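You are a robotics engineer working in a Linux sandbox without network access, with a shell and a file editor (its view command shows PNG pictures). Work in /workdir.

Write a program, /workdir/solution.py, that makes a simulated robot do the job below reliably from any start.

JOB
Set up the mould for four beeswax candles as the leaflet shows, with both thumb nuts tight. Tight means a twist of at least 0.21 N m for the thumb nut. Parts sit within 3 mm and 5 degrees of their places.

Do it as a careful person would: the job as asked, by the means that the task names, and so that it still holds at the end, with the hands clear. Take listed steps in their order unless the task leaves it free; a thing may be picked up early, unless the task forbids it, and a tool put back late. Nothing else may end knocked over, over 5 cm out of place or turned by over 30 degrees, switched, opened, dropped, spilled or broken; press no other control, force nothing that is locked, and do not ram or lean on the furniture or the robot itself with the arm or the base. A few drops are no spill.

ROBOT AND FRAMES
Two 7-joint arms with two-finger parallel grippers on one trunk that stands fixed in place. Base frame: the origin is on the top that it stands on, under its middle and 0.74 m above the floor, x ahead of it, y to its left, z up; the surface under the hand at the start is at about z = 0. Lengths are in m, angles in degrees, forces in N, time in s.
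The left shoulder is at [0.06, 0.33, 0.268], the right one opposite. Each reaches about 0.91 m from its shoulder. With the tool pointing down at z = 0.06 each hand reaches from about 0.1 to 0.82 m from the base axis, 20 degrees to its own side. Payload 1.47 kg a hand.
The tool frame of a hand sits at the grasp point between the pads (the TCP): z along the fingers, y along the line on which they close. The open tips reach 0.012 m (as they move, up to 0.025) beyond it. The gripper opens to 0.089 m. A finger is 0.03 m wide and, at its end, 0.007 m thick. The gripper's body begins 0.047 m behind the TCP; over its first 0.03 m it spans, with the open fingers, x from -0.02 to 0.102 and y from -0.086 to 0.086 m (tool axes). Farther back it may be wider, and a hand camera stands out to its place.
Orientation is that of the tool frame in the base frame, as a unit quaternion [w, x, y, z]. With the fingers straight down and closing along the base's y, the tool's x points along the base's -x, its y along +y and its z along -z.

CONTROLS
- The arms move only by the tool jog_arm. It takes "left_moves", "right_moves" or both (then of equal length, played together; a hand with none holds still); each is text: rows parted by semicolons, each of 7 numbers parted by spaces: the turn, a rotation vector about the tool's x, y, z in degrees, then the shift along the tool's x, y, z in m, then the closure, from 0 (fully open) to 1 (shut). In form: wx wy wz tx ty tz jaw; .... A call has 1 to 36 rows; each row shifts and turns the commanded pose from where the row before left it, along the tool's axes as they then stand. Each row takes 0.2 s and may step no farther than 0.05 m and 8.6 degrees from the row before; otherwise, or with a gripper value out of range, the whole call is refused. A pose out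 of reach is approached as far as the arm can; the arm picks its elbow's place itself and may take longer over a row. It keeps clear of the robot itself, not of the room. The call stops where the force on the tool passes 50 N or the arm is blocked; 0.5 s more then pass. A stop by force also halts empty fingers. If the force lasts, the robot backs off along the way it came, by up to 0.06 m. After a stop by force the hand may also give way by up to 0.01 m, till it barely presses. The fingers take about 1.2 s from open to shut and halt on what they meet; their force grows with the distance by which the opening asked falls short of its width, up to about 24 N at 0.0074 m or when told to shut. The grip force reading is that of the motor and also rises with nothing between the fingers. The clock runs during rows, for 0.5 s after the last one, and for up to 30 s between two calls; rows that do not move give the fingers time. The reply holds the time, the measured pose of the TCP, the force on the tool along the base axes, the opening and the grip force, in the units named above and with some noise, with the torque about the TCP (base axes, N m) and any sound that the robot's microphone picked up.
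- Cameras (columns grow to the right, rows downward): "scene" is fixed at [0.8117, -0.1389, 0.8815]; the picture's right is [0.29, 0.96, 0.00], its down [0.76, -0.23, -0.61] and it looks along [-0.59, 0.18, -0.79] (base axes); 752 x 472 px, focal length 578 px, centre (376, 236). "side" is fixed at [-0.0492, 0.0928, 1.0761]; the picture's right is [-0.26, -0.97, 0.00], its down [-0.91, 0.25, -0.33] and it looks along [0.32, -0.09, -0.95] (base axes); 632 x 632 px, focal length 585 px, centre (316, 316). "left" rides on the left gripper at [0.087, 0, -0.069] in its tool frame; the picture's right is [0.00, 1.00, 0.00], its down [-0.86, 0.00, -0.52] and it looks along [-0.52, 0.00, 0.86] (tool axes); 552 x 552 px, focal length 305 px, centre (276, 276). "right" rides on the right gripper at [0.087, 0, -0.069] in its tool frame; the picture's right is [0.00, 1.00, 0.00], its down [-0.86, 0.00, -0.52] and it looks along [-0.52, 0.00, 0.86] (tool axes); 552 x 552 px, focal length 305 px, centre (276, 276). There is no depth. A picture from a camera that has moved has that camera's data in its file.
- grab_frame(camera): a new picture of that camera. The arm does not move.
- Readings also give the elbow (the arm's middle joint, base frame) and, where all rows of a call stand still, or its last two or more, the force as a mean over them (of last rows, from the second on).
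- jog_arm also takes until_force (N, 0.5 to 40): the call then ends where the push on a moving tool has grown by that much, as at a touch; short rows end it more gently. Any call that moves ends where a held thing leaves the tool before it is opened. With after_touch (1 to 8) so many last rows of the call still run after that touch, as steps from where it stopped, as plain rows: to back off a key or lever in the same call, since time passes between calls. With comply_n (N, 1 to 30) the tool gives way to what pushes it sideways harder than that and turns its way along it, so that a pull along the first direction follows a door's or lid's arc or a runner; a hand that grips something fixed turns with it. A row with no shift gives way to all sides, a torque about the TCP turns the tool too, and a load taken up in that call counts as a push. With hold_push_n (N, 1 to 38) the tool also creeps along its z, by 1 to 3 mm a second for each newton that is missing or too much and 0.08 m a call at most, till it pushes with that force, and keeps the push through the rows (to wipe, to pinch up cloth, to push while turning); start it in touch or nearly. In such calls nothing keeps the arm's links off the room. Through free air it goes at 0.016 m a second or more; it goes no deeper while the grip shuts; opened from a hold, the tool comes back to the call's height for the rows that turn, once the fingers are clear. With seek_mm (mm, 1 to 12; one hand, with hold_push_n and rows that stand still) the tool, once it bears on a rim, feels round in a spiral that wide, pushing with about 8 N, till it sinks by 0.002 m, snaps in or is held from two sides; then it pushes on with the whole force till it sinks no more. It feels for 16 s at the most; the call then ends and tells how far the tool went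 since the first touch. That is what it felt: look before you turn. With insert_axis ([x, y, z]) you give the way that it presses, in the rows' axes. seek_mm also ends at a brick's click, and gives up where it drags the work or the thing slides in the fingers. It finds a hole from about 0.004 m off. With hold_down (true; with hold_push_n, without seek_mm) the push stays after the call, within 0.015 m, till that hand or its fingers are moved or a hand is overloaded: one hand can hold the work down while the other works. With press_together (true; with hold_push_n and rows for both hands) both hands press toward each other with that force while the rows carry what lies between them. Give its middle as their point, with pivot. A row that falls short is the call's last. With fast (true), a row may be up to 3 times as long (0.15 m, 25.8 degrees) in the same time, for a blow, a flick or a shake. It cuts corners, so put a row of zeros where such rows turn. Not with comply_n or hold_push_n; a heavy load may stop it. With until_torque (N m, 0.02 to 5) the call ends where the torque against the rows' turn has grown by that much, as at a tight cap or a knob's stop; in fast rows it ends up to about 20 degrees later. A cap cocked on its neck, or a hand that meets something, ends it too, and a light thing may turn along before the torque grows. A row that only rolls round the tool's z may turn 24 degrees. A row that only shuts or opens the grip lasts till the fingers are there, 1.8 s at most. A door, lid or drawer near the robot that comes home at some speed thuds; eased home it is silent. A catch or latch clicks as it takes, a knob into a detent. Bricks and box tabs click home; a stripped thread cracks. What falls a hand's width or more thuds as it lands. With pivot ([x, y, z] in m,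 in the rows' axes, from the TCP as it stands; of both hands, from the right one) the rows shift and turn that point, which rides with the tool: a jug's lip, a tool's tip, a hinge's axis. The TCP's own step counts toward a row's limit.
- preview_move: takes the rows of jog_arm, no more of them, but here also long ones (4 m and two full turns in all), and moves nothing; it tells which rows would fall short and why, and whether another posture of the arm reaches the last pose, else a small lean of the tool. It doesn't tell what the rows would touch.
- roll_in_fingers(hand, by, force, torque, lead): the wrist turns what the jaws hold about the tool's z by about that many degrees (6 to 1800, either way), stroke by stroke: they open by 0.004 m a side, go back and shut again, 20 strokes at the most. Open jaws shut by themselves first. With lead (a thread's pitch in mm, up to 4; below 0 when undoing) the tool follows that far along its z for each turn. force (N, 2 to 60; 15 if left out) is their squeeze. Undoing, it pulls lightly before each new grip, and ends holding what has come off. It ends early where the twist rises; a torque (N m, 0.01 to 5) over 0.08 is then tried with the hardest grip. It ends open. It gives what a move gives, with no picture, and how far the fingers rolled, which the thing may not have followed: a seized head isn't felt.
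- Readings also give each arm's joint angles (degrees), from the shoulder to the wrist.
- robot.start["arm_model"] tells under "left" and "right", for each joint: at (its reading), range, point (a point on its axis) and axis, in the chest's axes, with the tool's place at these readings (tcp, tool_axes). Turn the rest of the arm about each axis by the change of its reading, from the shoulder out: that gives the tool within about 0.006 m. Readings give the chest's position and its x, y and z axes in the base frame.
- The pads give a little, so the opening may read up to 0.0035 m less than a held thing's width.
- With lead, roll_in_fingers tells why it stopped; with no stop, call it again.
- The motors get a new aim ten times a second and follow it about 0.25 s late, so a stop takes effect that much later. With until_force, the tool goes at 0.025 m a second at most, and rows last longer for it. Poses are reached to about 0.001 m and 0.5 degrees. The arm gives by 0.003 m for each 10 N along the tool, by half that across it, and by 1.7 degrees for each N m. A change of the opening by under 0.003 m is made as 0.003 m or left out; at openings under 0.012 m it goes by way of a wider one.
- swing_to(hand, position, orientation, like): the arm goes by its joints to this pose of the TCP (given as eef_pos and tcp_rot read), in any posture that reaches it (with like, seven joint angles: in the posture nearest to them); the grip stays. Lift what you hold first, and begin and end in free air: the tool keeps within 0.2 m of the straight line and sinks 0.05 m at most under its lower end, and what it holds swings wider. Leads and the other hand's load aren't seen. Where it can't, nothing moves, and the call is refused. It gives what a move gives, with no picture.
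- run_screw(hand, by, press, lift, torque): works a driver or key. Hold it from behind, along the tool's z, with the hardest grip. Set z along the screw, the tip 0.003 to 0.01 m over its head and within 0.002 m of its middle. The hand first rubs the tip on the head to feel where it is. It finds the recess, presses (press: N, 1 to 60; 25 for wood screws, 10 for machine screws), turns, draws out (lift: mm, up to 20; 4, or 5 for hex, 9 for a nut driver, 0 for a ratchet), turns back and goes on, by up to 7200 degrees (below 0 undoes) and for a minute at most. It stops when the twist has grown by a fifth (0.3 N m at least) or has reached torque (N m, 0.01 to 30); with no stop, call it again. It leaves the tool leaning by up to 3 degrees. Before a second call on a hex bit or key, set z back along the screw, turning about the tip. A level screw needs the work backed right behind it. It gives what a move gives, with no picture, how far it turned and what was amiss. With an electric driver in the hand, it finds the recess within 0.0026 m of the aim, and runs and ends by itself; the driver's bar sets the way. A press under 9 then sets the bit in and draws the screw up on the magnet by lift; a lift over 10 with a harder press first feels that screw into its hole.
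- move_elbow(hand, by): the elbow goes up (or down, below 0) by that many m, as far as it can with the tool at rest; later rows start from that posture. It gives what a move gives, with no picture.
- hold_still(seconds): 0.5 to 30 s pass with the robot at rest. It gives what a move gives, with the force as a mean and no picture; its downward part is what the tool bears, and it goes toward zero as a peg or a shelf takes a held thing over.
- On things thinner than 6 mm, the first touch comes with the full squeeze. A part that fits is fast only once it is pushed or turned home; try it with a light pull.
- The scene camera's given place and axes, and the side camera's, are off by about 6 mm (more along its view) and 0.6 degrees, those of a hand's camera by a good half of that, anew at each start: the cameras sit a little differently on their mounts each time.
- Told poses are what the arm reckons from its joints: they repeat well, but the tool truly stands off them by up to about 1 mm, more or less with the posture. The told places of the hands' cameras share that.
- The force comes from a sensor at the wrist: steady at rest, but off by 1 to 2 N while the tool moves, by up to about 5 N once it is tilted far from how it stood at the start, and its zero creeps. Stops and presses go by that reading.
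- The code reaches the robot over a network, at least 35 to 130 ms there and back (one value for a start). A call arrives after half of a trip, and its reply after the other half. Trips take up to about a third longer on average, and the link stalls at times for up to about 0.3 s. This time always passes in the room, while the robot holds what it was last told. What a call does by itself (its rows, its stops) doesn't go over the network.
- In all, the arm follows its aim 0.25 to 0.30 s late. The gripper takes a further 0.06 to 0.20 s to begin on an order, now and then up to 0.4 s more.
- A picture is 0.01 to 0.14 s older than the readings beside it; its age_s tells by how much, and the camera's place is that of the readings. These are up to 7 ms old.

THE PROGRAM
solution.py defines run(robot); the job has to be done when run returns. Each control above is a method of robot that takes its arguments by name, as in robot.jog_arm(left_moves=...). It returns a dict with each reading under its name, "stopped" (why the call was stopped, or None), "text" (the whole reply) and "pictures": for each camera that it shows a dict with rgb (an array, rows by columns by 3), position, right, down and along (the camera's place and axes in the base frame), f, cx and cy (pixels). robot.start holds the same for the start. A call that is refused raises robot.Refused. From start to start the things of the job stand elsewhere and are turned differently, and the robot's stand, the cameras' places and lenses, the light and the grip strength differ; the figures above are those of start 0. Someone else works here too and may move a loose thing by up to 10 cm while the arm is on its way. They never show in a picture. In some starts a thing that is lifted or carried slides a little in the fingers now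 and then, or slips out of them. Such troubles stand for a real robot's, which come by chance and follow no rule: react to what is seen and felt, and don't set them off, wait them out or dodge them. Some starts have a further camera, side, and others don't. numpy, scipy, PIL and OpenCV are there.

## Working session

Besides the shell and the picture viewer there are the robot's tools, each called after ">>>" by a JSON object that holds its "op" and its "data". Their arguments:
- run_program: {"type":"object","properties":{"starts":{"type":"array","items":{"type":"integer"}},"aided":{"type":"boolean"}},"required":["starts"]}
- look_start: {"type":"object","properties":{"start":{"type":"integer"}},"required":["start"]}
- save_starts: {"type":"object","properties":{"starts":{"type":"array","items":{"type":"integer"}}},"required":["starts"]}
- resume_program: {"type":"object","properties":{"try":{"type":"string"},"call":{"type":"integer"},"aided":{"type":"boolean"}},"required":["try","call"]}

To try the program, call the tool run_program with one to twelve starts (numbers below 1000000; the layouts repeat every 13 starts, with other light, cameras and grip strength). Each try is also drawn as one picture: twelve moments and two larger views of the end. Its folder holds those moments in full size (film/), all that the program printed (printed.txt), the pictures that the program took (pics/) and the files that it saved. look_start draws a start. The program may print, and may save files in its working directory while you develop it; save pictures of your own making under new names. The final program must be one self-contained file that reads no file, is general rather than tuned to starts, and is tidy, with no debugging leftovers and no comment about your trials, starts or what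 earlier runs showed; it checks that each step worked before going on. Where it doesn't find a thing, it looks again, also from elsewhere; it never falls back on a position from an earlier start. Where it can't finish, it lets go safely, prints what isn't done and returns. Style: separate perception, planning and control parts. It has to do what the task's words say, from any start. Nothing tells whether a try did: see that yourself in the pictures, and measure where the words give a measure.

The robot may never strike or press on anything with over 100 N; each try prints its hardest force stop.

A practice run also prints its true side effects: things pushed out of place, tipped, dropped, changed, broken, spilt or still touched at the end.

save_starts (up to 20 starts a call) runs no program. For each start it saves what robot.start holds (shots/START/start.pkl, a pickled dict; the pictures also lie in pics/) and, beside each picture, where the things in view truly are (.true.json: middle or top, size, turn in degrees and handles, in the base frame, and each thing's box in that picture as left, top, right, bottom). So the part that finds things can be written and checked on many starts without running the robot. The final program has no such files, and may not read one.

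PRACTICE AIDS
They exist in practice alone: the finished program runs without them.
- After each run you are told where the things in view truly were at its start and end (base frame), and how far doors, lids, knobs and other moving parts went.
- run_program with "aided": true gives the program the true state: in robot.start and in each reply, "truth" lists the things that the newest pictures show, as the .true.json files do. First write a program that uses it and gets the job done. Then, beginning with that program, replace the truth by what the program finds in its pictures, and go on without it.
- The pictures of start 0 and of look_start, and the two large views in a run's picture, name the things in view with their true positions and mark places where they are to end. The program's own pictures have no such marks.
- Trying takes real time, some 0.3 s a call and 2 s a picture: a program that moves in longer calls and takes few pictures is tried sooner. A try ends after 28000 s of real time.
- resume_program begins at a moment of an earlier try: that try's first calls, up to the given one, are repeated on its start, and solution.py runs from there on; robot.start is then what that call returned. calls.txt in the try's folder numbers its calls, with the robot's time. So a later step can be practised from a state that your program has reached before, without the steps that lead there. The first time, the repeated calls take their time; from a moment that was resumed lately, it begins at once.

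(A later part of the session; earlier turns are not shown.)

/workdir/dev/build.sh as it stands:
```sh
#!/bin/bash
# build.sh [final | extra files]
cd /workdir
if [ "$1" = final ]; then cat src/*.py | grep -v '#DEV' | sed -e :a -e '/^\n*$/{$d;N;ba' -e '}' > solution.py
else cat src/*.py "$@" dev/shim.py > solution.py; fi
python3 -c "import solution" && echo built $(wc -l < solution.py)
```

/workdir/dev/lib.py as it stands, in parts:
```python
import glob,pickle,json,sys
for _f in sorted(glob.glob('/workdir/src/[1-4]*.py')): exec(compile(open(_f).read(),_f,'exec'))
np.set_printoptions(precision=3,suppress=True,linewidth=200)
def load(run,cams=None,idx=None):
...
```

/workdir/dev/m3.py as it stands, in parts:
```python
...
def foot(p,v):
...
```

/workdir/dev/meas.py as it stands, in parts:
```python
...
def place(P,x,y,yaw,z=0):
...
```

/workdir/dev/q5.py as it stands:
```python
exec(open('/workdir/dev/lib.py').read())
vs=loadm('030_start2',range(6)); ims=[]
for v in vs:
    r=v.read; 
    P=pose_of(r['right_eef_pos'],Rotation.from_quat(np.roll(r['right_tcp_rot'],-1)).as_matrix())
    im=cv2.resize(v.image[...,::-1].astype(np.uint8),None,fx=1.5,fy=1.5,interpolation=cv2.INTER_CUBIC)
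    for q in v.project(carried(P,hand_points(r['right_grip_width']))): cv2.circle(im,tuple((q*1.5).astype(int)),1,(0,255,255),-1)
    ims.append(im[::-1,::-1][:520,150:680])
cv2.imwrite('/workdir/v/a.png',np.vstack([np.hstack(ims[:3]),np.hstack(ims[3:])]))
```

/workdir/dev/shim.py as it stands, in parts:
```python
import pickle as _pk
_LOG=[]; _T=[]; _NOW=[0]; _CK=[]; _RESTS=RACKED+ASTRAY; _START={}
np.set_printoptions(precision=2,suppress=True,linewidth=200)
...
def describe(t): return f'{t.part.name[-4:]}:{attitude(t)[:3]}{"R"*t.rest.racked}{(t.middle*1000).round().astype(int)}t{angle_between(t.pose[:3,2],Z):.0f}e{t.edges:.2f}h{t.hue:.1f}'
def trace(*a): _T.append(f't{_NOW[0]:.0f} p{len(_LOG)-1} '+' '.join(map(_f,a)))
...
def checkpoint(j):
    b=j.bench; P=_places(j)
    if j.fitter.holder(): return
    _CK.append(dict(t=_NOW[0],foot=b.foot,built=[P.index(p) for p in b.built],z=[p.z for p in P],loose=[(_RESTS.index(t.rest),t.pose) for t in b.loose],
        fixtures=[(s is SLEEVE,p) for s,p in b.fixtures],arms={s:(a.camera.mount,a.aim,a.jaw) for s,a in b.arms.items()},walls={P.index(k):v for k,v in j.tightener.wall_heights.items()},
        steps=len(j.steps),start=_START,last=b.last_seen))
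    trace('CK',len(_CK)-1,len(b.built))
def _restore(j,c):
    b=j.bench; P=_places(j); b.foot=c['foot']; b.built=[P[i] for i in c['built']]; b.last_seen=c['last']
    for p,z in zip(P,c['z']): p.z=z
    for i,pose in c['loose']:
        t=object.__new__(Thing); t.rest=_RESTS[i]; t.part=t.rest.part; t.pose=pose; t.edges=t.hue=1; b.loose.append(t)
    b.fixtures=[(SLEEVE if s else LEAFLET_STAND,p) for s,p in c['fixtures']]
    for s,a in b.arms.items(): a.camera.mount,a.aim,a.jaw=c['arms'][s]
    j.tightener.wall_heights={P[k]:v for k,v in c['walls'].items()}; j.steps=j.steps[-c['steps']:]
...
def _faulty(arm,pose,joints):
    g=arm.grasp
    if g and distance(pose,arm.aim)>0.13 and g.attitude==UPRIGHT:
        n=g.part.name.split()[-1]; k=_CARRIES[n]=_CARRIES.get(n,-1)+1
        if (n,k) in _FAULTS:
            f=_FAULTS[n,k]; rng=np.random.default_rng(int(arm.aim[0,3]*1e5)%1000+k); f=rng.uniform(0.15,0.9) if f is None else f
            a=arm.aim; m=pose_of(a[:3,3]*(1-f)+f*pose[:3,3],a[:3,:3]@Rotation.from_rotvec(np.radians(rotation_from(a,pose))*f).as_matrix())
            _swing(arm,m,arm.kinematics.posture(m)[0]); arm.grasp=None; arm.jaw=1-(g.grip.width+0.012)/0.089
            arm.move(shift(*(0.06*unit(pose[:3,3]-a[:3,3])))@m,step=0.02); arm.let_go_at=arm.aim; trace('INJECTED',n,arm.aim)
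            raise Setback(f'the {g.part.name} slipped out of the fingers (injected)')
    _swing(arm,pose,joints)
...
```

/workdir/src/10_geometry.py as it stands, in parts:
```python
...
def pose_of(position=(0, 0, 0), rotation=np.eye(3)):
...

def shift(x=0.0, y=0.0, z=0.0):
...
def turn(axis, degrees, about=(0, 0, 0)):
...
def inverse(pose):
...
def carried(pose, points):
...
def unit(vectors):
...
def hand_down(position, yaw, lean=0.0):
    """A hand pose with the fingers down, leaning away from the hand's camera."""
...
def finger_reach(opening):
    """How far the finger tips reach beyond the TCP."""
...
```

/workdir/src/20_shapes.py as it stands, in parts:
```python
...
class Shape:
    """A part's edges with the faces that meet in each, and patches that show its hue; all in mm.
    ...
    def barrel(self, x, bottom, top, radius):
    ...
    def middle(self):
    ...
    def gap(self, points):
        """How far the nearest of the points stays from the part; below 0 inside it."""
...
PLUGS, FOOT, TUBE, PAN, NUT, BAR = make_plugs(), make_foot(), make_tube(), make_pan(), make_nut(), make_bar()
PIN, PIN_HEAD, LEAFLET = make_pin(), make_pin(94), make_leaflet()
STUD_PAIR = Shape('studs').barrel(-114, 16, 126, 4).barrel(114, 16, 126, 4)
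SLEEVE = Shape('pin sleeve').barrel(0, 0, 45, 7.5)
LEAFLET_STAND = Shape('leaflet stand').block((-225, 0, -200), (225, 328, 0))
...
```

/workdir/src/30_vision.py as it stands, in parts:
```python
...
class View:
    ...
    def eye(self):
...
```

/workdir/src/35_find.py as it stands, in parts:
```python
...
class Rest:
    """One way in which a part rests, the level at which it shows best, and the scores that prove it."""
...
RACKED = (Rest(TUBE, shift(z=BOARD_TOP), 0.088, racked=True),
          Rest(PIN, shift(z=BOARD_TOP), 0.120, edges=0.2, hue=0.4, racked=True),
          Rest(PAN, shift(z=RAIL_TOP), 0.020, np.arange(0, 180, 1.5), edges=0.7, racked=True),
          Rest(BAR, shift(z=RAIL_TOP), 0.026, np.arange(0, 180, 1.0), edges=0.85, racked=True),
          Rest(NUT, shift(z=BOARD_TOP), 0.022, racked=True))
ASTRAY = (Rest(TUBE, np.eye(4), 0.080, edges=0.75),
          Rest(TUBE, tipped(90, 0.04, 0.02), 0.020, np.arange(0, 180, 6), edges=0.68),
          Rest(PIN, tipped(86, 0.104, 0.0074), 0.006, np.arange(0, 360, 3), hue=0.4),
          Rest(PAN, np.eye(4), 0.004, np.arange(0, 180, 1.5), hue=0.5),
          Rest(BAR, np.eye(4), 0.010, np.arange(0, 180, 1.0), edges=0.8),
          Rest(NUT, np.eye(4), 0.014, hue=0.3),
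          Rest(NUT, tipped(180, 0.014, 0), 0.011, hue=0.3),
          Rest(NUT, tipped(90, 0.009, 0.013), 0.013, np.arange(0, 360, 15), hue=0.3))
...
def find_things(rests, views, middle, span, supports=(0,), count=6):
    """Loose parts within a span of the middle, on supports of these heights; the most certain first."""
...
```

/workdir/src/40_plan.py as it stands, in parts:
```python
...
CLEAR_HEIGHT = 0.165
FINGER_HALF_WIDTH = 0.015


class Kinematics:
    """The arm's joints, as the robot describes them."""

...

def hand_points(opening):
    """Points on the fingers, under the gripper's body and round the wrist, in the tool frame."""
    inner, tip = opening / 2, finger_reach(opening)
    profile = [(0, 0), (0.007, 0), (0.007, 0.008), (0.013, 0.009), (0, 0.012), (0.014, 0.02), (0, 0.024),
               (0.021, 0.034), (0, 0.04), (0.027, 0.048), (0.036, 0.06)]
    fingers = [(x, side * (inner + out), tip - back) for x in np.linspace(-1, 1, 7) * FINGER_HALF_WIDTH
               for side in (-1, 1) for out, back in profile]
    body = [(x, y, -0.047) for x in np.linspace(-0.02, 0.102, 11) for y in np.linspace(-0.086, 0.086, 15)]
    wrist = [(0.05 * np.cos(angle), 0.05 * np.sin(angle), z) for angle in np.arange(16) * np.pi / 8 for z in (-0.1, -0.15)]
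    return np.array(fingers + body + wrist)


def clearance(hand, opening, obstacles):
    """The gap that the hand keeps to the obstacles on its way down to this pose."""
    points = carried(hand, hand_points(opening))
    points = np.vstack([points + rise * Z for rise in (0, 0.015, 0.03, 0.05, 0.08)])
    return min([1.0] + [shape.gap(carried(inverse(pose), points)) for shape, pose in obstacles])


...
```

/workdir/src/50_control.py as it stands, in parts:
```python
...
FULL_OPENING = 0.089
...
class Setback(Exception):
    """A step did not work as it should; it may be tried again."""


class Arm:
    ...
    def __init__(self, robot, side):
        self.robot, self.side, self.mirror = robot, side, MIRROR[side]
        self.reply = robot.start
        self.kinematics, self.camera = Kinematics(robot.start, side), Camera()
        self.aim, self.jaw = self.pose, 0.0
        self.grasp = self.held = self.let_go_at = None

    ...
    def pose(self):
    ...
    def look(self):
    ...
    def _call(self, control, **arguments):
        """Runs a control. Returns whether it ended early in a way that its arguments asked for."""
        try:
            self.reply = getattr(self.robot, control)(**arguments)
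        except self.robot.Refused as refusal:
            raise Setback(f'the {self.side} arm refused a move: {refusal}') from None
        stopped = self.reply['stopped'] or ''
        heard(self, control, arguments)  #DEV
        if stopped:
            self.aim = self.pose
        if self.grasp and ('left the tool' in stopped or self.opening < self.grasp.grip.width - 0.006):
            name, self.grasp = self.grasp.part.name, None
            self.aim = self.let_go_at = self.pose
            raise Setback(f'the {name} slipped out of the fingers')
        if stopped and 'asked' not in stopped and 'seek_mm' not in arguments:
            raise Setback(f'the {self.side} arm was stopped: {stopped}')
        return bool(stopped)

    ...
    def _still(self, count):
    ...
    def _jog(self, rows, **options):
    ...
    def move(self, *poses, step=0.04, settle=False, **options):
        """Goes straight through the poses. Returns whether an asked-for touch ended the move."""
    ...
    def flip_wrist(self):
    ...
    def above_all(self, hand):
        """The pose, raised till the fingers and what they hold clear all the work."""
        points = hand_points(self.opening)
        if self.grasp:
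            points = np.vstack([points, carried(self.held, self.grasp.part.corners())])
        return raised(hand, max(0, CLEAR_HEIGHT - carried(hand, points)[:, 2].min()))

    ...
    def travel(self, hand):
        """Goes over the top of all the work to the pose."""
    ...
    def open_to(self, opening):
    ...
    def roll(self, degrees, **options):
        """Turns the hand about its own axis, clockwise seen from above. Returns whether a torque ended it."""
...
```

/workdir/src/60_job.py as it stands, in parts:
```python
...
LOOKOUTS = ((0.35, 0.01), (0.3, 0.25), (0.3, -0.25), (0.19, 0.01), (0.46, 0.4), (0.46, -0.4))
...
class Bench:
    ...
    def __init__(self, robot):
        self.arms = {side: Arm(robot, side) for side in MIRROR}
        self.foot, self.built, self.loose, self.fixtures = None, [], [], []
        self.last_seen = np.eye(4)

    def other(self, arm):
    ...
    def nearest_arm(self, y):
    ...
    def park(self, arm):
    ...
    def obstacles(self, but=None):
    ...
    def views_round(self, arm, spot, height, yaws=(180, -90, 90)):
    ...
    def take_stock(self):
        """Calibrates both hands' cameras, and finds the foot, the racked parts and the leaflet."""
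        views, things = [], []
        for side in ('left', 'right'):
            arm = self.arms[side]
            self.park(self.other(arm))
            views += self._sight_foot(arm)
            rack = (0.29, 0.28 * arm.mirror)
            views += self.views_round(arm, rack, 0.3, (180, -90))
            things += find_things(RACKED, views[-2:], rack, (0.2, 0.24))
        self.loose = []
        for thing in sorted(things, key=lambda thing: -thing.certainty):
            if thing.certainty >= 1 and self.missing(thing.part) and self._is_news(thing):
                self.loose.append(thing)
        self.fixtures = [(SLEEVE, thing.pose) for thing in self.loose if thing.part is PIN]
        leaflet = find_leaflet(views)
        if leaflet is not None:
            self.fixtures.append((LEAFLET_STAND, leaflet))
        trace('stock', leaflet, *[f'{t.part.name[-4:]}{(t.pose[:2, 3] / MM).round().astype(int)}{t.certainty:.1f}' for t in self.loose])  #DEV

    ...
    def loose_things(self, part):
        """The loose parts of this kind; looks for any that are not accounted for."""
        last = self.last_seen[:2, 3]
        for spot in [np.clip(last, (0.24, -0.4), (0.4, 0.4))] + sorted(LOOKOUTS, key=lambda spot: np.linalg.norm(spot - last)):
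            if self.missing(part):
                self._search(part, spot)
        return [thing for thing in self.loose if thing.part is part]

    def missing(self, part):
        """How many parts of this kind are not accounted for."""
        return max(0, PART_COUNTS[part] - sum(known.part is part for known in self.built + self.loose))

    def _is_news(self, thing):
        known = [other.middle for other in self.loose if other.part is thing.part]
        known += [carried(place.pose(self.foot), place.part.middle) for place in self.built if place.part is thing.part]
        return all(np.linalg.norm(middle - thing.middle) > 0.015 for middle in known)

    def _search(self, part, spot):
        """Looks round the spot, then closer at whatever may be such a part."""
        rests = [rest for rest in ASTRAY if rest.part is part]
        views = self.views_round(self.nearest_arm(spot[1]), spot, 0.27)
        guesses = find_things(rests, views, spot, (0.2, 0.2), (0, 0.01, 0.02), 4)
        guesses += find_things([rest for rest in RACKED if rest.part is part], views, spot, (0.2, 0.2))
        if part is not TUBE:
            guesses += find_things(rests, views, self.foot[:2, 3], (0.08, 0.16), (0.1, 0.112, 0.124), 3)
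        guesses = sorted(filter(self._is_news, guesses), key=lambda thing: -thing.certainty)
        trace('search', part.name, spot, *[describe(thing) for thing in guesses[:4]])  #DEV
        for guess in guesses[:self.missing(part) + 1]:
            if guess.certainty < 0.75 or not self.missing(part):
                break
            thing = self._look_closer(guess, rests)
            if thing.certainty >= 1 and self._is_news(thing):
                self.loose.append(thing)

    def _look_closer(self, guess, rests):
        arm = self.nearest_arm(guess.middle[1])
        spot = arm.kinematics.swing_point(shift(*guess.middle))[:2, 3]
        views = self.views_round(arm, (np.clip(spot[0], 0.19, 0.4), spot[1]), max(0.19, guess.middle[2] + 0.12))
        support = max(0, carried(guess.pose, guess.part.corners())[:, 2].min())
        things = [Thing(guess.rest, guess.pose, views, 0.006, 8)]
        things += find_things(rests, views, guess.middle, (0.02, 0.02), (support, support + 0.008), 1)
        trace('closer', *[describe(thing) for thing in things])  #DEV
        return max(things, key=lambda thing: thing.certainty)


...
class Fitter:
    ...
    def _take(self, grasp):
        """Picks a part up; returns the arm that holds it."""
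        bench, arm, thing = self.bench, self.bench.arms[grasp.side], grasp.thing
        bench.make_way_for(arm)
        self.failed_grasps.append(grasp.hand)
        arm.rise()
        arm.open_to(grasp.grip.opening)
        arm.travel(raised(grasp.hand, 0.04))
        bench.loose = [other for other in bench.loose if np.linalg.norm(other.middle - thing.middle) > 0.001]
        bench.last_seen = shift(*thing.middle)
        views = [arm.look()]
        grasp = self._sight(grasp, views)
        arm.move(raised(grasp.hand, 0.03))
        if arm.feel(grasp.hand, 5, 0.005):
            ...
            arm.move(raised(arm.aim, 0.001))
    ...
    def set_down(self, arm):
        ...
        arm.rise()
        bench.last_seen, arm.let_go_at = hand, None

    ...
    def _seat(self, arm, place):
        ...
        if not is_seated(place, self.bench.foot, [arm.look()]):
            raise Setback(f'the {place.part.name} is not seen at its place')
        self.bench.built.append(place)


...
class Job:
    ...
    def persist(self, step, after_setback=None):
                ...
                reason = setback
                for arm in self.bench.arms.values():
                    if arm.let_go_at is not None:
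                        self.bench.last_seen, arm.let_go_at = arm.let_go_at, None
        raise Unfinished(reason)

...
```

View /workdir/v/a.png

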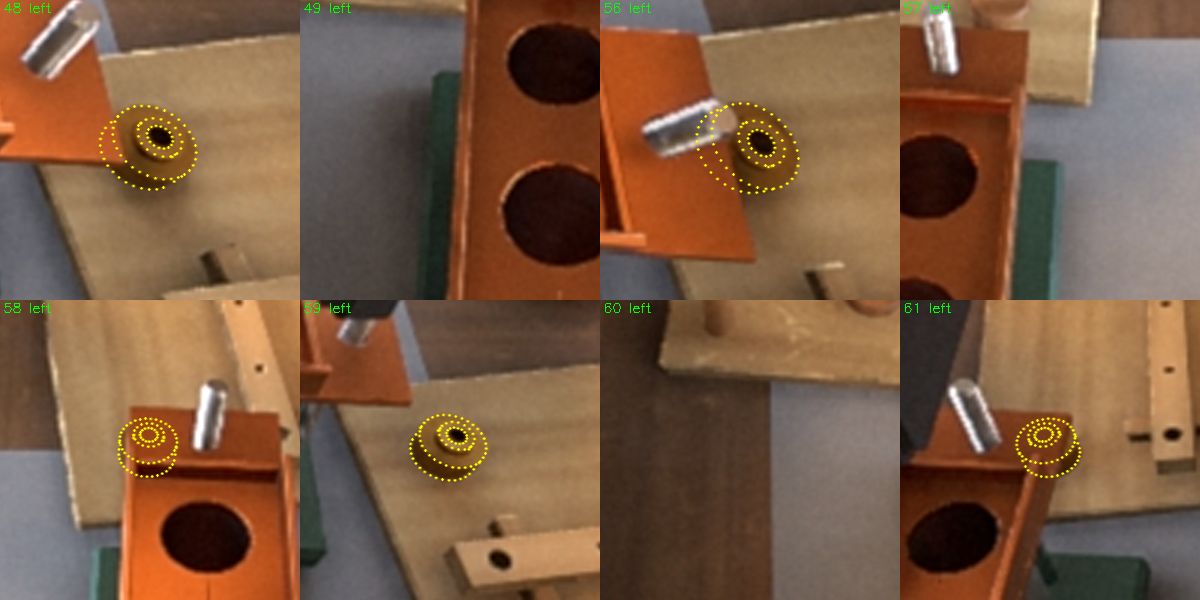

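```bash
cd /workdir; cat > dev/x2.py <<'E'

def experiment(j,robot):
    b=j.bench; L,R=b.arms['left'],b.arms['right']
    for a in (L,R): a.flip_wrist()
    b.park(R)
    L.travel(hand_down((0.34,0.2,0.25),-90)); L.move(hand_down((0.34,0.15,0.25),-90,-35))
    for yaw in (180,90):
        R.travel(hand_down((0.34,-0.07,0.17),yaw))
        for o in (0.089,0.05,0.028):
            R.open_to(o); R._jog(R._still(2)); L.look()
E
dev/build.sh dev/x2.py
```

```text
built 1743
```

>>> {"op": "run_program", "data": {"starts": [2]}}

```text
start 2: the program ran to its end; ended at 22 s after 14 calls; force stops 0; side effects: none; picture: runs/031_start2/film.png
truly, at the start (base frame, m): mould foot middle [0.224, 0.02, 0.063], turned -93.0 degrees; mould tube middle [0.208, -0.18, 0.048], turned -90.0 degrees; wick pin middle [0.358, -0.156, 0.065], turned -90.0 degrees; mould tube middle [0.208, -0.28, 0.048], turned -90.0 degrees; wick pin middle [0.358, -0.206, 0.065], turned -90.0 degrees; mould tube middle [0.288, -0.18, 0.048], turned -90.0 degrees; wick pin middle [0.357, -0.255, 0.065], turned -90.0 degrees; mould tube middle [0.288, -0.28, 0.048], turned -90.0 degrees; wick pin middle [0.357, -0.306, 0.065], turned -90.0 degrees; pouring pan middle [0.349, 0.337, 0.025], turned -85.0 degrees; wick bar middle [0.277, 0.33, 0.021], turned -85.0 degrees; thumb nut middle [0.213, 0.375, 0.015], turned -85.0 degrees; thumb nut middle [0.222, 0.275, 0.015], turned -85.0 degrees; mould leaflet middle [0.568, 0.127, 0.133], turned -80.0 degrees; mould pan board middle [0.289, 0.332, 0.008], turned -85.0 degrees; mould tube board middle [0.273, -0.23, 0.027], turned -90.0 degrees
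truly, at the end (base frame, m): mould foot middle [0.224, 0.02, 0.063], turned -93.0 degrees; mould tube middle [0.208, -0.18, 0.048], turned -90.0 degrees; wick pin middle [0.358, -0.156, 0.065], turned -90.0 degrees; mould tube middle [0.208, -0.28, 0.048], turned -90.0 degrees; wick pin middle [0.358, -0.206, 0.065], turned -90.0 degrees; mould tube middle [0.288, -0.18, 0.048], turned -90.0 degrees; wick pin middle [0.357, -0.255, 0.065], turned -90.0 degrees; mould tube middle [0.288, -0.28, 0.048], turned -90.0 degrees; wick pin middle [0.357, -0.306, 0.065], turned -90.0 degrees; pouring pan middle [0.349, 0.337, 0.025], turned -85.0 degrees; wick bar middle [0.277, 0.33, 0.021], turned -85.0 degrees; thumb nut middle [0.213, 0.375, 0.015], turned -85.0 degrees; thumb nut middle [0.222, 0.275, 0.015], turned -85.0 degrees; mould leaflet middle [0.568, 0.127, 0.133], turned -80.0 degrees; yellow t-shirt middle [0.287, -0.485, 0.033], its own corners (two of the hem, then the upper outer ends) [[0.29, -0.551, 0.002], [0.292, -0.495, 0.001], [0.385, -0.457, 0.001], [0.209, -0.543, 0.006]], the middle of its top edge [0.293, -0.403, 0.002], 20% lying open; mould pan board middle [0.289, 0.332, 0.008], turned -85.0 degrees
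CRASH ^^^^^^^^^^^^^
               orientation=orientation.tolist(), like=[float(angle) for angle in joints])
               ^^^^^^^^^^^^^^^^^^^^^^^^^^^^^^^^^^^^^^^^^^^^^^^^^^^^^^^^^^^^^^^^^^^^^^^^^^
  File "solution.py", line 988, in _call
    raise Setback(f'the {self.side} arm refused a move: {refusal}') from None
<run_path>.Setback: the right arm refused a move: it found no way there; nothing moved

end t 21.9
```

```bash
cd /workdir; cat runs/031_start2/trace.txt; sed -i 's/030_start2/031_start2/' dev/q5.py; python3 dev/q5.py
```

```text
t22 p-1 CRASH Traceback (most recent call last):
  File "solution.py", line 1738, in run
    if 'experiment' in globals(): experiment(j,robot)
                                  ~~~~~~~~~~^^^^^^^^^
  File "solution.py", line 1678, in experiment
    R.travel(hand_down((0.34,-0.07,0.17),yaw))
    ~~~~~~~~^^^^^^^^^^^^^^^^^^^^^^^^^^^^^^^^^^
  File "solution.py", line 1080, in travel
    self.swing(top, joints)
    ~~~~~~~~~~^^^^^^^^^^^^^
  File "solution.py", line 1729, in _faulty
    _swing(arm,pose,joints)
    ~~~~~~^^^^^^^^^^^^^^^^^
  File "solution.py", line 1046, in swing
    self._call('swing_to', hand=self.side, position=pose[:3, 3].tolist(),
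    ~~~~~~~~~~^^^^^^^^^^^^^^^^^^^^^^^^^^^^^^^^^^^^^^^^^^^^^^^^^^^^^^^^^^^
               orientation=orientation.tolist(), like=[float(angle) for angle in joints])
               ^^^^^^^^^^^^^^^^^^^^^^^^^^^^^^^^^^^^^^^^^^^^^^^^^^^^^^^^^^^^^^^^^^^^^^^^^^
  File "solution.py", line 988, in _call
    raise Setback(f'the {self.side} arm refused a move: {refusal}') from None
<run_path>.Setback: the right arm refused a move: it found no way there; nothing moved
Traceback (most recent call last):
  File "/workdir/dev/q5.py", line 2, in <module>
    vs=loadm('031_start2',range(6)); ims=[]
  File "<string>", line 48, in loadm
IndexError: list index out of range
```

View /workdir/v/a.png

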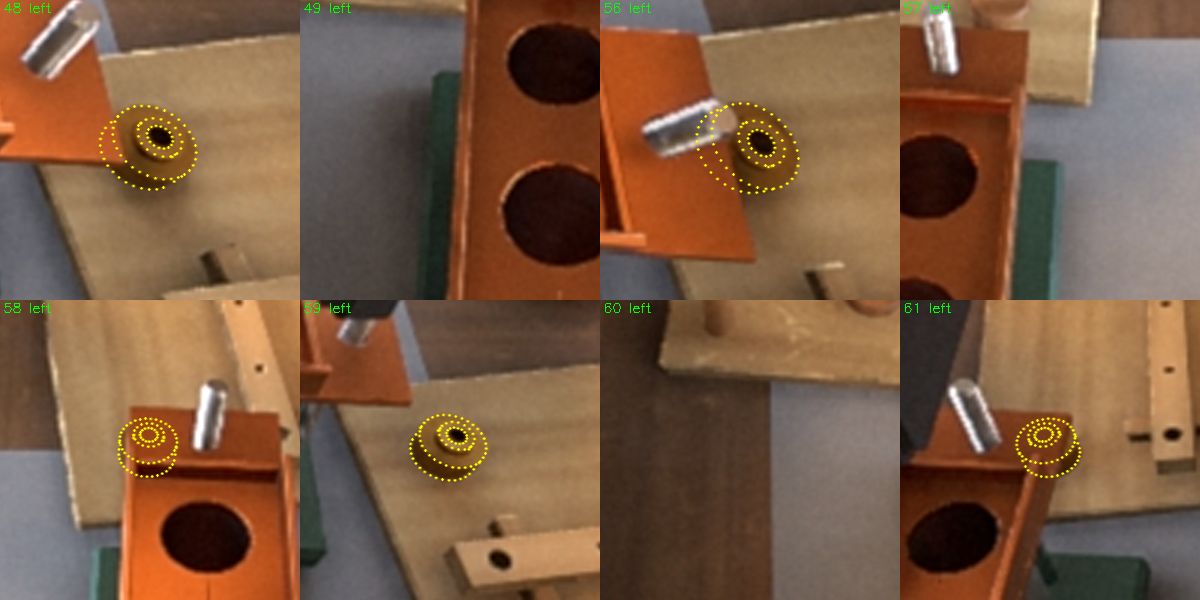

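```bash
cd /workdir; cat > dev/x2.py <<'E'

def experiment(j,robot):
    R=j.bench.arms['right']; p=robot.start['pictures']['scene']; out=[]
    al,dn=unit(np.array(p['along'])),unit(np.array(p['down'])); al=unit(al-dn*(al@dn))
    P=pose_of(np.array(p['position'])+0.45*al+0.08*dn,np.column_stack([al,np.cross(dn,al),dn]))
    for k,Q in enumerate((P,P@turn(Z,90))):
        robot.swing_to(hand='right',position=Q[:3,3].tolist(),orientation=np.roll(Rotation.from_matrix(Q[:3,:3]).as_quat(),1).tolist())
        for o in (0.089,0.05,0.028)[:3-2*k]:
            R.open_to(o); R._jog(R._still(2)); out.append((R.pose,R.opening,robot.grab_frame(camera='scene')['pictures']['scene'])); _pk.dump(out,open('hand.pkl','wb'))
E
dev/build.sh dev/x2.py; cat > dev/q5.py <<'E'
exec(open('/workdir/dev/lib.py').read())
ims=[]
for P,o,p in pickle.load(open('/workdir/runs/032_start2/hand.pkl','rb')):
    im=cv2.resize(p['rgb'][...,::-1],None,fx=1.5,fy=1.5,interpolation=cv2.INTER_CUBIC)
    c=(carried(P,hand_points(o))-p['position'])@np.column_stack([p['right'],p['down'],p['along']])
    for q in c[:,:2]/c[:,2:]*p['f']+(p['cx'],p['cy']): cv2.circle(im,tuple((q*1.5).astype(int)),1,(0,255,255),-1)
    ims.append(im[60:600,330:800])
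cv2.imwrite('/workdir/v/a.png',np.vstack([np.hstack(ims[:2]),np.hstack((ims+ims)[2:4])])); print('ok',len(ims))
E
```

```text
built 1742
```

>>> {"op": "run_program", "data": {"starts": [2]}}

```text
start 2: the program ran to its end; ended at 14 s after 14 calls; force stops 0; side effects: none; picture: runs/032_start2/film.png
truly, at the start (base frame, m): mould foot middle [0.224, 0.02, 0.063], turned -93.0 degrees; mould tube middle [0.208, -0.18, 0.048], turned -90.0 degrees; wick pin middle [0.358, -0.156, 0.065], turned -90.0 degrees; mould tube middle [0.208, -0.28, 0.048], turned -90.0 degrees; wick pin middle [0.358, -0.206, 0.065], turned -90.0 degrees; mould tube middle [0.288, -0.18, 0.048], turned -90.0 degrees; wick pin middle [0.357, -0.255, 0.065], turned -90.0 degrees; mould tube middle [0.288, -0.28, 0.048], turned -90.0 degrees; wick pin middle [0.357, -0.306, 0.065], turned -90.0 degrees; pouring pan middle [0.349, 0.337, 0.025], turned -85.0 degrees; wick bar middle [0.277, 0.33, 0.021], turned -85.0 degrees; thumb nut middle [0.213, 0.375, 0.015], turned -85.0 degrees; thumb nut middle [0.222, 0.275, 0.015], turned -85.0 degrees; mould leaflet middle [0.568, 0.127, 0.133], turned -80.0 degrees; mould pan board middle [0.289, 0.332, 0.008], turned -85.0 degrees; mould tube board middle [0.273, -0.23, 0.027], turned -90.0 degrees
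truly, at the end (base frame, m): mould foot middle [0.224, 0.02, 0.063], turned -93.0 degrees; mould tube middle [0.208, -0.18, 0.048], turned -90.0 degrees; wick pin middle [0.358, -0.156, 0.065], turned -90.0 degrees; mould tube middle [0.208, -0.28, 0.048], turned -90.0 degrees; wick pin middle [0.358, -0.206, 0.065], turned -90.0 degrees; mould tube middle [0.288, -0.18, 0.048], turned -90.0 degrees; wick pin middle [0.357, -0.255, 0.065], turned -90.0 degrees; mould tube middle [0.288, -0.28, 0.048], turned -90.0 degrees; wick pin middle [0.357, -0.306, 0.065], turned -90.0 degrees; pouring pan middle [0.349, 0.337, 0.025], turned -85.0 degrees; wick bar middle [0.277, 0.33, 0.021], turned -85.0 degrees; thumb nut middle [0.213, 0.375, 0.015], turned -85.0 degrees; thumb nut middle [0.222, 0.275, 0.015], turned -85.0 degrees; mould leaflet middle [0.568, 0.127, 0.133], turned -80.0 degrees; mould pan board middle [0.289, 0.332, 0.008], turned -85.0 degrees
end t 13.7
```

```bash
cd /workdir; python3 dev/q5.py
```

```text
ok 4
```

View /workdir/v/a.png

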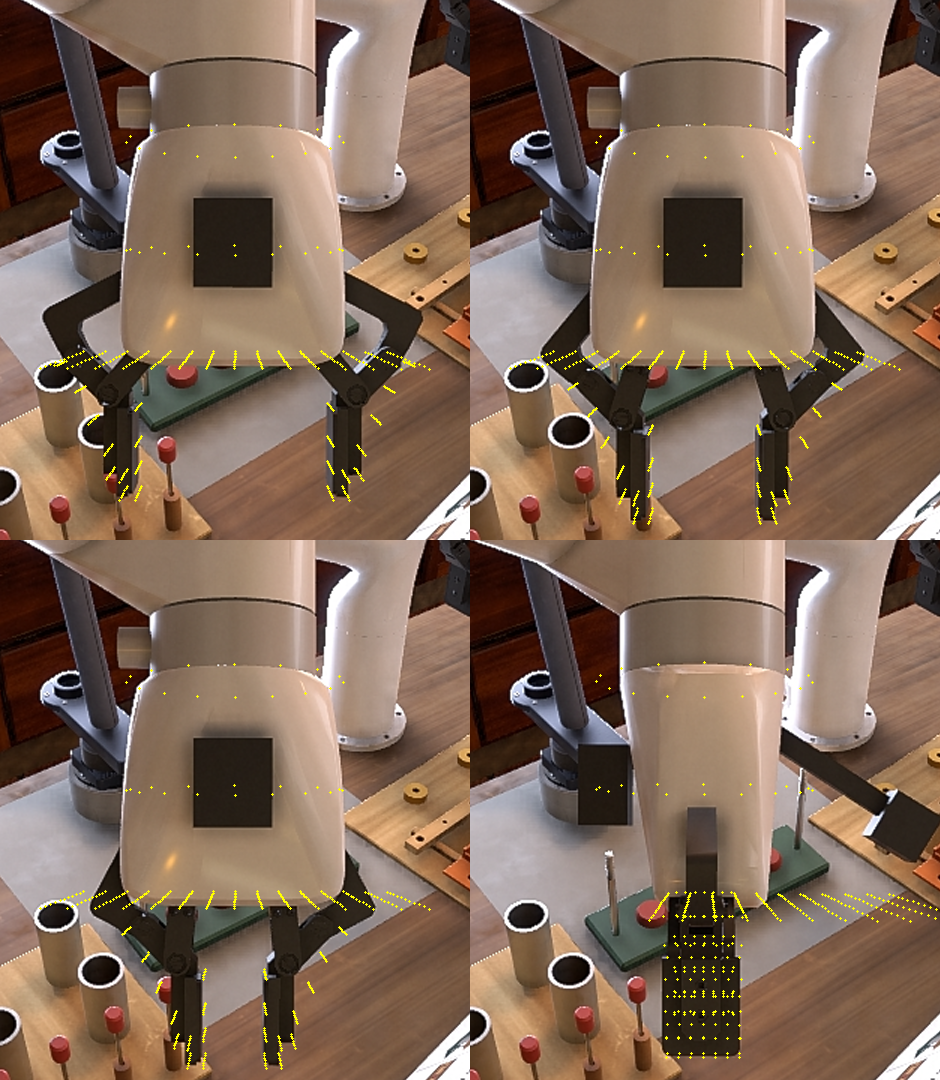

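```bash
cd /workdir; cat > dev/edit.py <<'E'
def sub(f,a,b,n=1):
    f='/workdir/src/'+f+'.py'; s=open(f).read(); assert s.count(a)>=1,(f,a); open(f,'w').write(s.replace(a,b,n))
def between(f,a,z,b):
    f='/workdir/src/'+f+'.py'; s=open(f).read(); i=s.index(a); k=s.index(z,i); open(f,'w').write(s[:i]+b+s[k:])
E
python3 - <<'E'
exec(open('/workdir/dev/edit.py').read())
between('40_plan','def hand_points','def clearance','''def hand_points(opening):
    """Points on the fingers and their links, and under the gripper's body and what that carries, in the tool frame."""
    inner, tip = opening / 2, finger_reach(opening)
    pad = [(0, 0), (0.007, 0), (0.007, 0.008), (0.013, 0.009), (0, 0.012), (0.014, 0.02), (0, 0.024), (0.014, 0.034), (0, 0.04)]
    link = np.linspace((inner + 0.018, tip - 0.045), (0.054 + 0.37 * opening, -0.036 - 0.36 * opening), 6)
    half = [(x, inner + out, tip - back) for x in np.linspace(-1, 1, 7) * FINGER_HALF_WIDTH for out, back in pad]
    half += [(x, y, z) for x in (-0.008, 0, 0.008) for y, z in link]
    for low, high, width, z in HAND_FACES:
        half += [(x, y, z) for x in np.linspace(low, high, 8) for y in np.linspace(0, width, 7)]
    return np.vstack([np.array(half) * (1, side, 1) for side in (-1, 1)])


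''')
sub('40_plan','FINGER_HALF_WIDTH = 0.015\n','''FINGER_HALF_WIDTH = 0.015
# The undersides of the gripper's body, camera, box and wrist: from x, to x, half width and z, in the tool frame.
HAND_FACES = ((-0.025, 0.025, 0.05, -0.047), (0.07, 0.102, 0.021, -0.055), (-0.057, -0.025, 0.018, -0.077),
              (-0.036, 0.07, 0.045, -0.1), (-0.05, 0.05, 0.05, -0.17))
''')
sub('20_shapes',"SLEEVE = Shape('pin sleeve').barrel(0, 0, 45, 7.5)","HOLDERS = {PIN: Shape('pin sleeve').barrel(0, -8, 45, 7.5), TUBE: Shape('tube peg').barrel(0, -8, 5, 15)}")
sub('50_control','self.grasp = self.held = self.let_go_at = None','self.grasp = self.held = None')
sub('50_control','''            name, self.grasp = self.grasp.part.name, None
            self.aim = self.let_go_at = self.pose
            raise Setback(f'the {name} slipped out of the fingers')''','''            name, self.grasp, self.aim = self.grasp.part.name, None, self.pose
            raise Setback(f'the {name} slipped out of the fingers', self.pose[:3, 3])''')
sub('50_control','''        if self.grasp:
            self.grasp, self.let_go_at = None, self.aim
        self.jaw = 1 - opening / FULL_OPENING''','''        self.grasp, self.jaw = None, 1 - opening / FULL_OPENING''')
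sub('50_control','''    """A step did not work as it should; it may be tried again."""
''','''    """A step did not work as it should; it may be tried again. It tells where a part got lost, if one did."""

    def __init__(self, reason, lost_at=None):
        super().__init__(reason)
        self.lost_at = lost_at
''')
f='60_job'
sub(f,"self.last_seen = np.eye(4)","self.last_seen = np.array([0.3, 0, 0])\n        self.chance = np.random.default_rng(0)")
sub(f,"[(SLEEVE, thing.pose) for thing in self.loose if thing.part is PIN]","[(HOLDERS[thing.part], thing.pose) for thing in self.loose if thing.part in HOLDERS]")
between(f,"        last = self.last_seen[:2, 3]","    def missing",'''        last, examined = self.last_seen[:2], []
        spots = [np.clip(last, (0.24, -0.4), (0.4, 0.4))] + sorted(LOOKOUTS, key=lambda spot: np.linalg.norm(spot - last))
        for spot in spots:
            if self.missing(part):
                self._search(part, spot + self.chance.uniform(-0.015, 0.015, 2), examined)
        return [thing for thing in self.loose if thing.part is part]

''')
between(f,"    def _is_news","    def _look_closer",'''    def _is_news(self, thing):
        """Whether the thing is neither a known part nor inside anything else."""
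        known = [other.middle for other in self.loose if other.part is thing.part]
        known += [carried(place.pose(self.foot), place.part.middle) for place in self.built if place.part is thing.part]
        return (all(np.linalg.norm(middle - thing.middle) > 0.015 for middle in known)
                and all(shape.gap(carried(inverse(pose), thing.middle[None])) > 0 for shape, pose in self.obstacles()))

    def _search(self, part, spot, examined):
        """Looks round the spot, then closer at whatever may be such a part and has not been examined yet."""
        rests = [rest for rest in ASTRAY if rest.part is part]
        views = self.views_round(self.nearest_arm(spot[1]), spot, 0.27)
        guesses = find_things(rests, views, spot, (0.2, 0.2), (0, 0.01, 0.02), 4)
        guesses += find_things([rest for rest in RACKED if rest.part is part], views, spot, (0.2, 0.2))
        if part is not TUBE:
            guesses += find_things(rests, views, self.foot[:2, 3], (0.08, 0.16), (0.1, 0.112, 0.124), 3)
        guesses = sorted(filter(self._is_news, guesses), key=lambda thing: -thing.certainty)
        trace('search', part.name, spot, *[describe(thing) for thing in guesses[:4]])  #DEV
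        for guess in guesses[:self.missing(part) + 2]:
            if guess.certainty < 0.55 or not self.missing(part):
                break
            if all(np.linalg.norm(guess.middle - middle) > 0.01 for middle in examined) and self._is_news(guess):
                examined.append(guess.middle)
                thing = self._look_closer(guess, rests)
                if thing.certainty >= 1 and self._is_news(thing):
                    self.loose.append(thing)

''')
sub(f,"bench.last_seen = shift(*thing.middle)","bench.last_seen = thing.middle")
sub(f,"bench.last_seen, arm.let_go_at = hand, None","bench.last_seen = (hand @ arm.held)[:3, 3]")
sub(f,"is not seen at its place')","is not seen at its place', arm.aim[:3, 3])")
sub(f,'''                for arm in self.bench.arms.values():
                    if arm.let_go_at is not None:
                        self.bench.last_seen, arm.let_go_at = arm.let_go_at, None
''','''                if setback.lost_at is not None:
                    self.bench.last_seen = setback.lost_at
''')
f='35_find'
sub(f,"Rest(NUT, np.eye(4), 0.014, hue=0.3)","Rest(NUT, np.eye(4), 0.014, edges=0.72, hue=0.3)")
sub(f,"0.011, hue=0.3)","0.011, edges=0.68, hue=0.3)")
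s=open('/workdir/dev/shim.py').read()
s=s.replace("fixtures=[(s is SLEEVE,p) for s,p in b.fixtures]","fixtures=[(_FIX.index(s),p) for s,p in b.fixtures]").replace("[(SLEEVE if s else LEAFLET_STAND,p) for s,p in c['fixtures']]","[(_FIX[s],p) for s,p in c['fixtures']]")
s=s.replace("_START={}","_START={}; _FIX=[LEAFLET_STAND,HOLDERS[PIN],HOLDERS[TUBE]]",1).replace(" arm.let_go_at=arm.aim;","").replace("(injected)')","(injected)',arm.aim[:3,3])").replace("b.last_seen=c['last']","b.last_seen=c['last'] if c['last'].ndim==1 else c['last'][:3,3]")
s=s.replace("    trace('CK',","    _pk.dump(_CK,open('ck.pkl','wb')); trace('CK',")
open('/workdir/dev/shim.py','w').write(s)
E
dev/build.sh; cat > dev/t.sh <<'E'
#!/bin/bash
# compact trace: t.sh RUN [from-pattern]
sed -n "/${2:-.}/,\$p" /workdir/runs/$1/trace.txt | grep -v " see \| seated \| down True\| lined up\| entry False\| foot \| mould \| bar \| hold \| stock \| miss \|R\[.*\] *$\| took .* 2[0-9.]*$" | cut -c1-230
E
chmod +x dev/t.sh
```

```text
built 1742
```

```bash
cd /workdir; cat > dev/ck.py <<'E'
import sys,pickle,re,numpy as np
run,k=sys.argv[1],int(sys.argv[2]); c=pickle.load(open(f'/workdir/runs/{run}/ck.pkl','rb'))[k]
if len(sys.argv)>3: exec(sys.argv[3])
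open('/workdir/dev/state.py','w').write(f'\nRESUME={pickle.dumps(c)!r}\n')
print(c['t'],c['built'],c['steps']); print(''.join(l[:90] for l in open(f'/workdir/runs/{run}/calls.txt') if f" {c['t']:.1f}" in l[:30]))
E
python3 dev/ck.py 029_start1 6 "c['last']=np.array([0.262,0.257,0.19])"
python3 - <<'E'
s=open('/workdir/dev/shim.py').read()
s=s.replace("        if 'experiment' in globals()","        if 'STOP_AFTER' in globals(): j.steps=j.steps[:len(j.steps)-8+STOP_AFTER]; _START['cut']=8-STOP_AFTER\n        if 'experiment' in globals()")
s=s.replace("steps=len(j.steps),","steps=len(j.steps)+_START.get('cut',0),")
open('/workdir/dev/shim.py','w').write(s)
E
echo "STOP_AFTER=4" > dev/f.py; dev/build.sh dev/state.py dev/f.py
```

```text
276.6 [0, 1, 2, 3, 4] 5
193 276.6 s swing_to

built 1746
```

>>> {"op": "resume_program", "data": {"try": "029_start1", "call": 193}}

```text
start 1: the program ran to its end; ended at 1968 s after 551 calls; force stops 0; side effects: none; picture: runs/033_start1/film.png
truly, at the start (base frame, m): mould foot middle [0.228, 0.031, 0.063], turned -93.0 degrees; mould tube middle [0.21, -0.184, 0.048], turned -95.0 degrees; wick pin middle [0.361, -0.172, 0.065], turned -95.0 degrees; mould tube middle [0.202, -0.284, 0.048], turned -95.0 degrees; wick pin middle [0.357, -0.222, 0.065], turned -95.0 degrees; mould tube middle [0.289, -0.191, 0.048], turned -95.0 degrees; wick pin middle [0.352, -0.271, 0.065], turned -95.0 degrees; mould tube middle [0.281, -0.29, 0.048], turned -95.0 degrees; wick pin middle [0.349, -0.321, 0.065], turned -95.0 degrees; pouring pan middle [0.338, 0.341, 0.025], turned -83.0 degrees; wick bar middle [0.267, 0.331, 0.021], turned -83.0 degrees; thumb nut middle [0.201, 0.373, 0.015], turned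 -83.0 degrees; thumb nut middle [0.214, 0.274, 0.015], turned -83.0 degrees; mould leaflet middle [0.579, 0.012, 0.133], turned -82.0 degrees; mould tube board middle [0.27, -0.239, 0.027], turned -95.0 degrees; mould pan board middle [0.279, 0.333, 0.008], turned -83.0 degrees
truly, at the end (base frame, m): mould foot middle [0.228, 0.031, 0.063], turned -93.0 degrees; mould tube middle [0.226, 0.007, 0.056], turned 128.0 degrees; wick pin middle [0.361, -0.172, 0.065], turned -95.0 degrees; mould tube middle [0.224, -0.041, 0.056], turned 154.0 degrees; wick pin middle [0.357, -0.222, 0.065], turned -95.0 degrees; mould tube middle [0.231, 0.103, 0.056], turned 135.0 degrees; wick pin middle [0.352, -0.271, 0.065], turned -95.0 degrees; mould tube middle [0.229, 0.055, 0.056], turned 162.0 degrees; wick pin middle [0.349, -0.321, 0.065], turned -95.0 degrees; pouring pan middle [0.227, 0.031, 0.105], turned -93.0 degrees; wick bar middle [0.267, 0.331, 0.021], turned -83.0 degrees; thumb nut middle [0.235, 0.144, 0.121], turned -115.0 degrees; thumb nut middle [0.234, 0.144, 0.107], turned 159.0 degrees; yellow t-shirt middle [0.287, -0.485, 0.033], its own corners (two of the hem, then the upper outer ends) [[0.29, -0.551, 0.002], [0.292, -0.495, 0.001], [0.385, -0.457, 0.001], [0.209, -0.543, 0.006]], the middle of its top edge [0.293, -0.403, 0.002], 20% lying open; mould pan board middle [0.279, 0.333, 0.008], turned -83.0 degrees; mould tube board middle [0.27, -0.239, 0.027], turned -95.0 degrees
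Setback: the thumb nut is not seen at its place.
Setback: the right arm refused a move: it found no way there; nothing moved.
Setback: the thumb nut is not seen at its place.
Setback: no thumb nut was found where the fingers can take it.
Setback: no thumb nut was found where the fingers can take it.
Setback: no thumb nut was found where the fingers can take it.
Setback: no thumb nut was found where the fingers can take it.
Setback: no thumb nut was found where the fingers can take it.
Stopped because no thumb nut was found where the fingers can take it. Not done: put the thumb nuts on.
end t 1967.8
```

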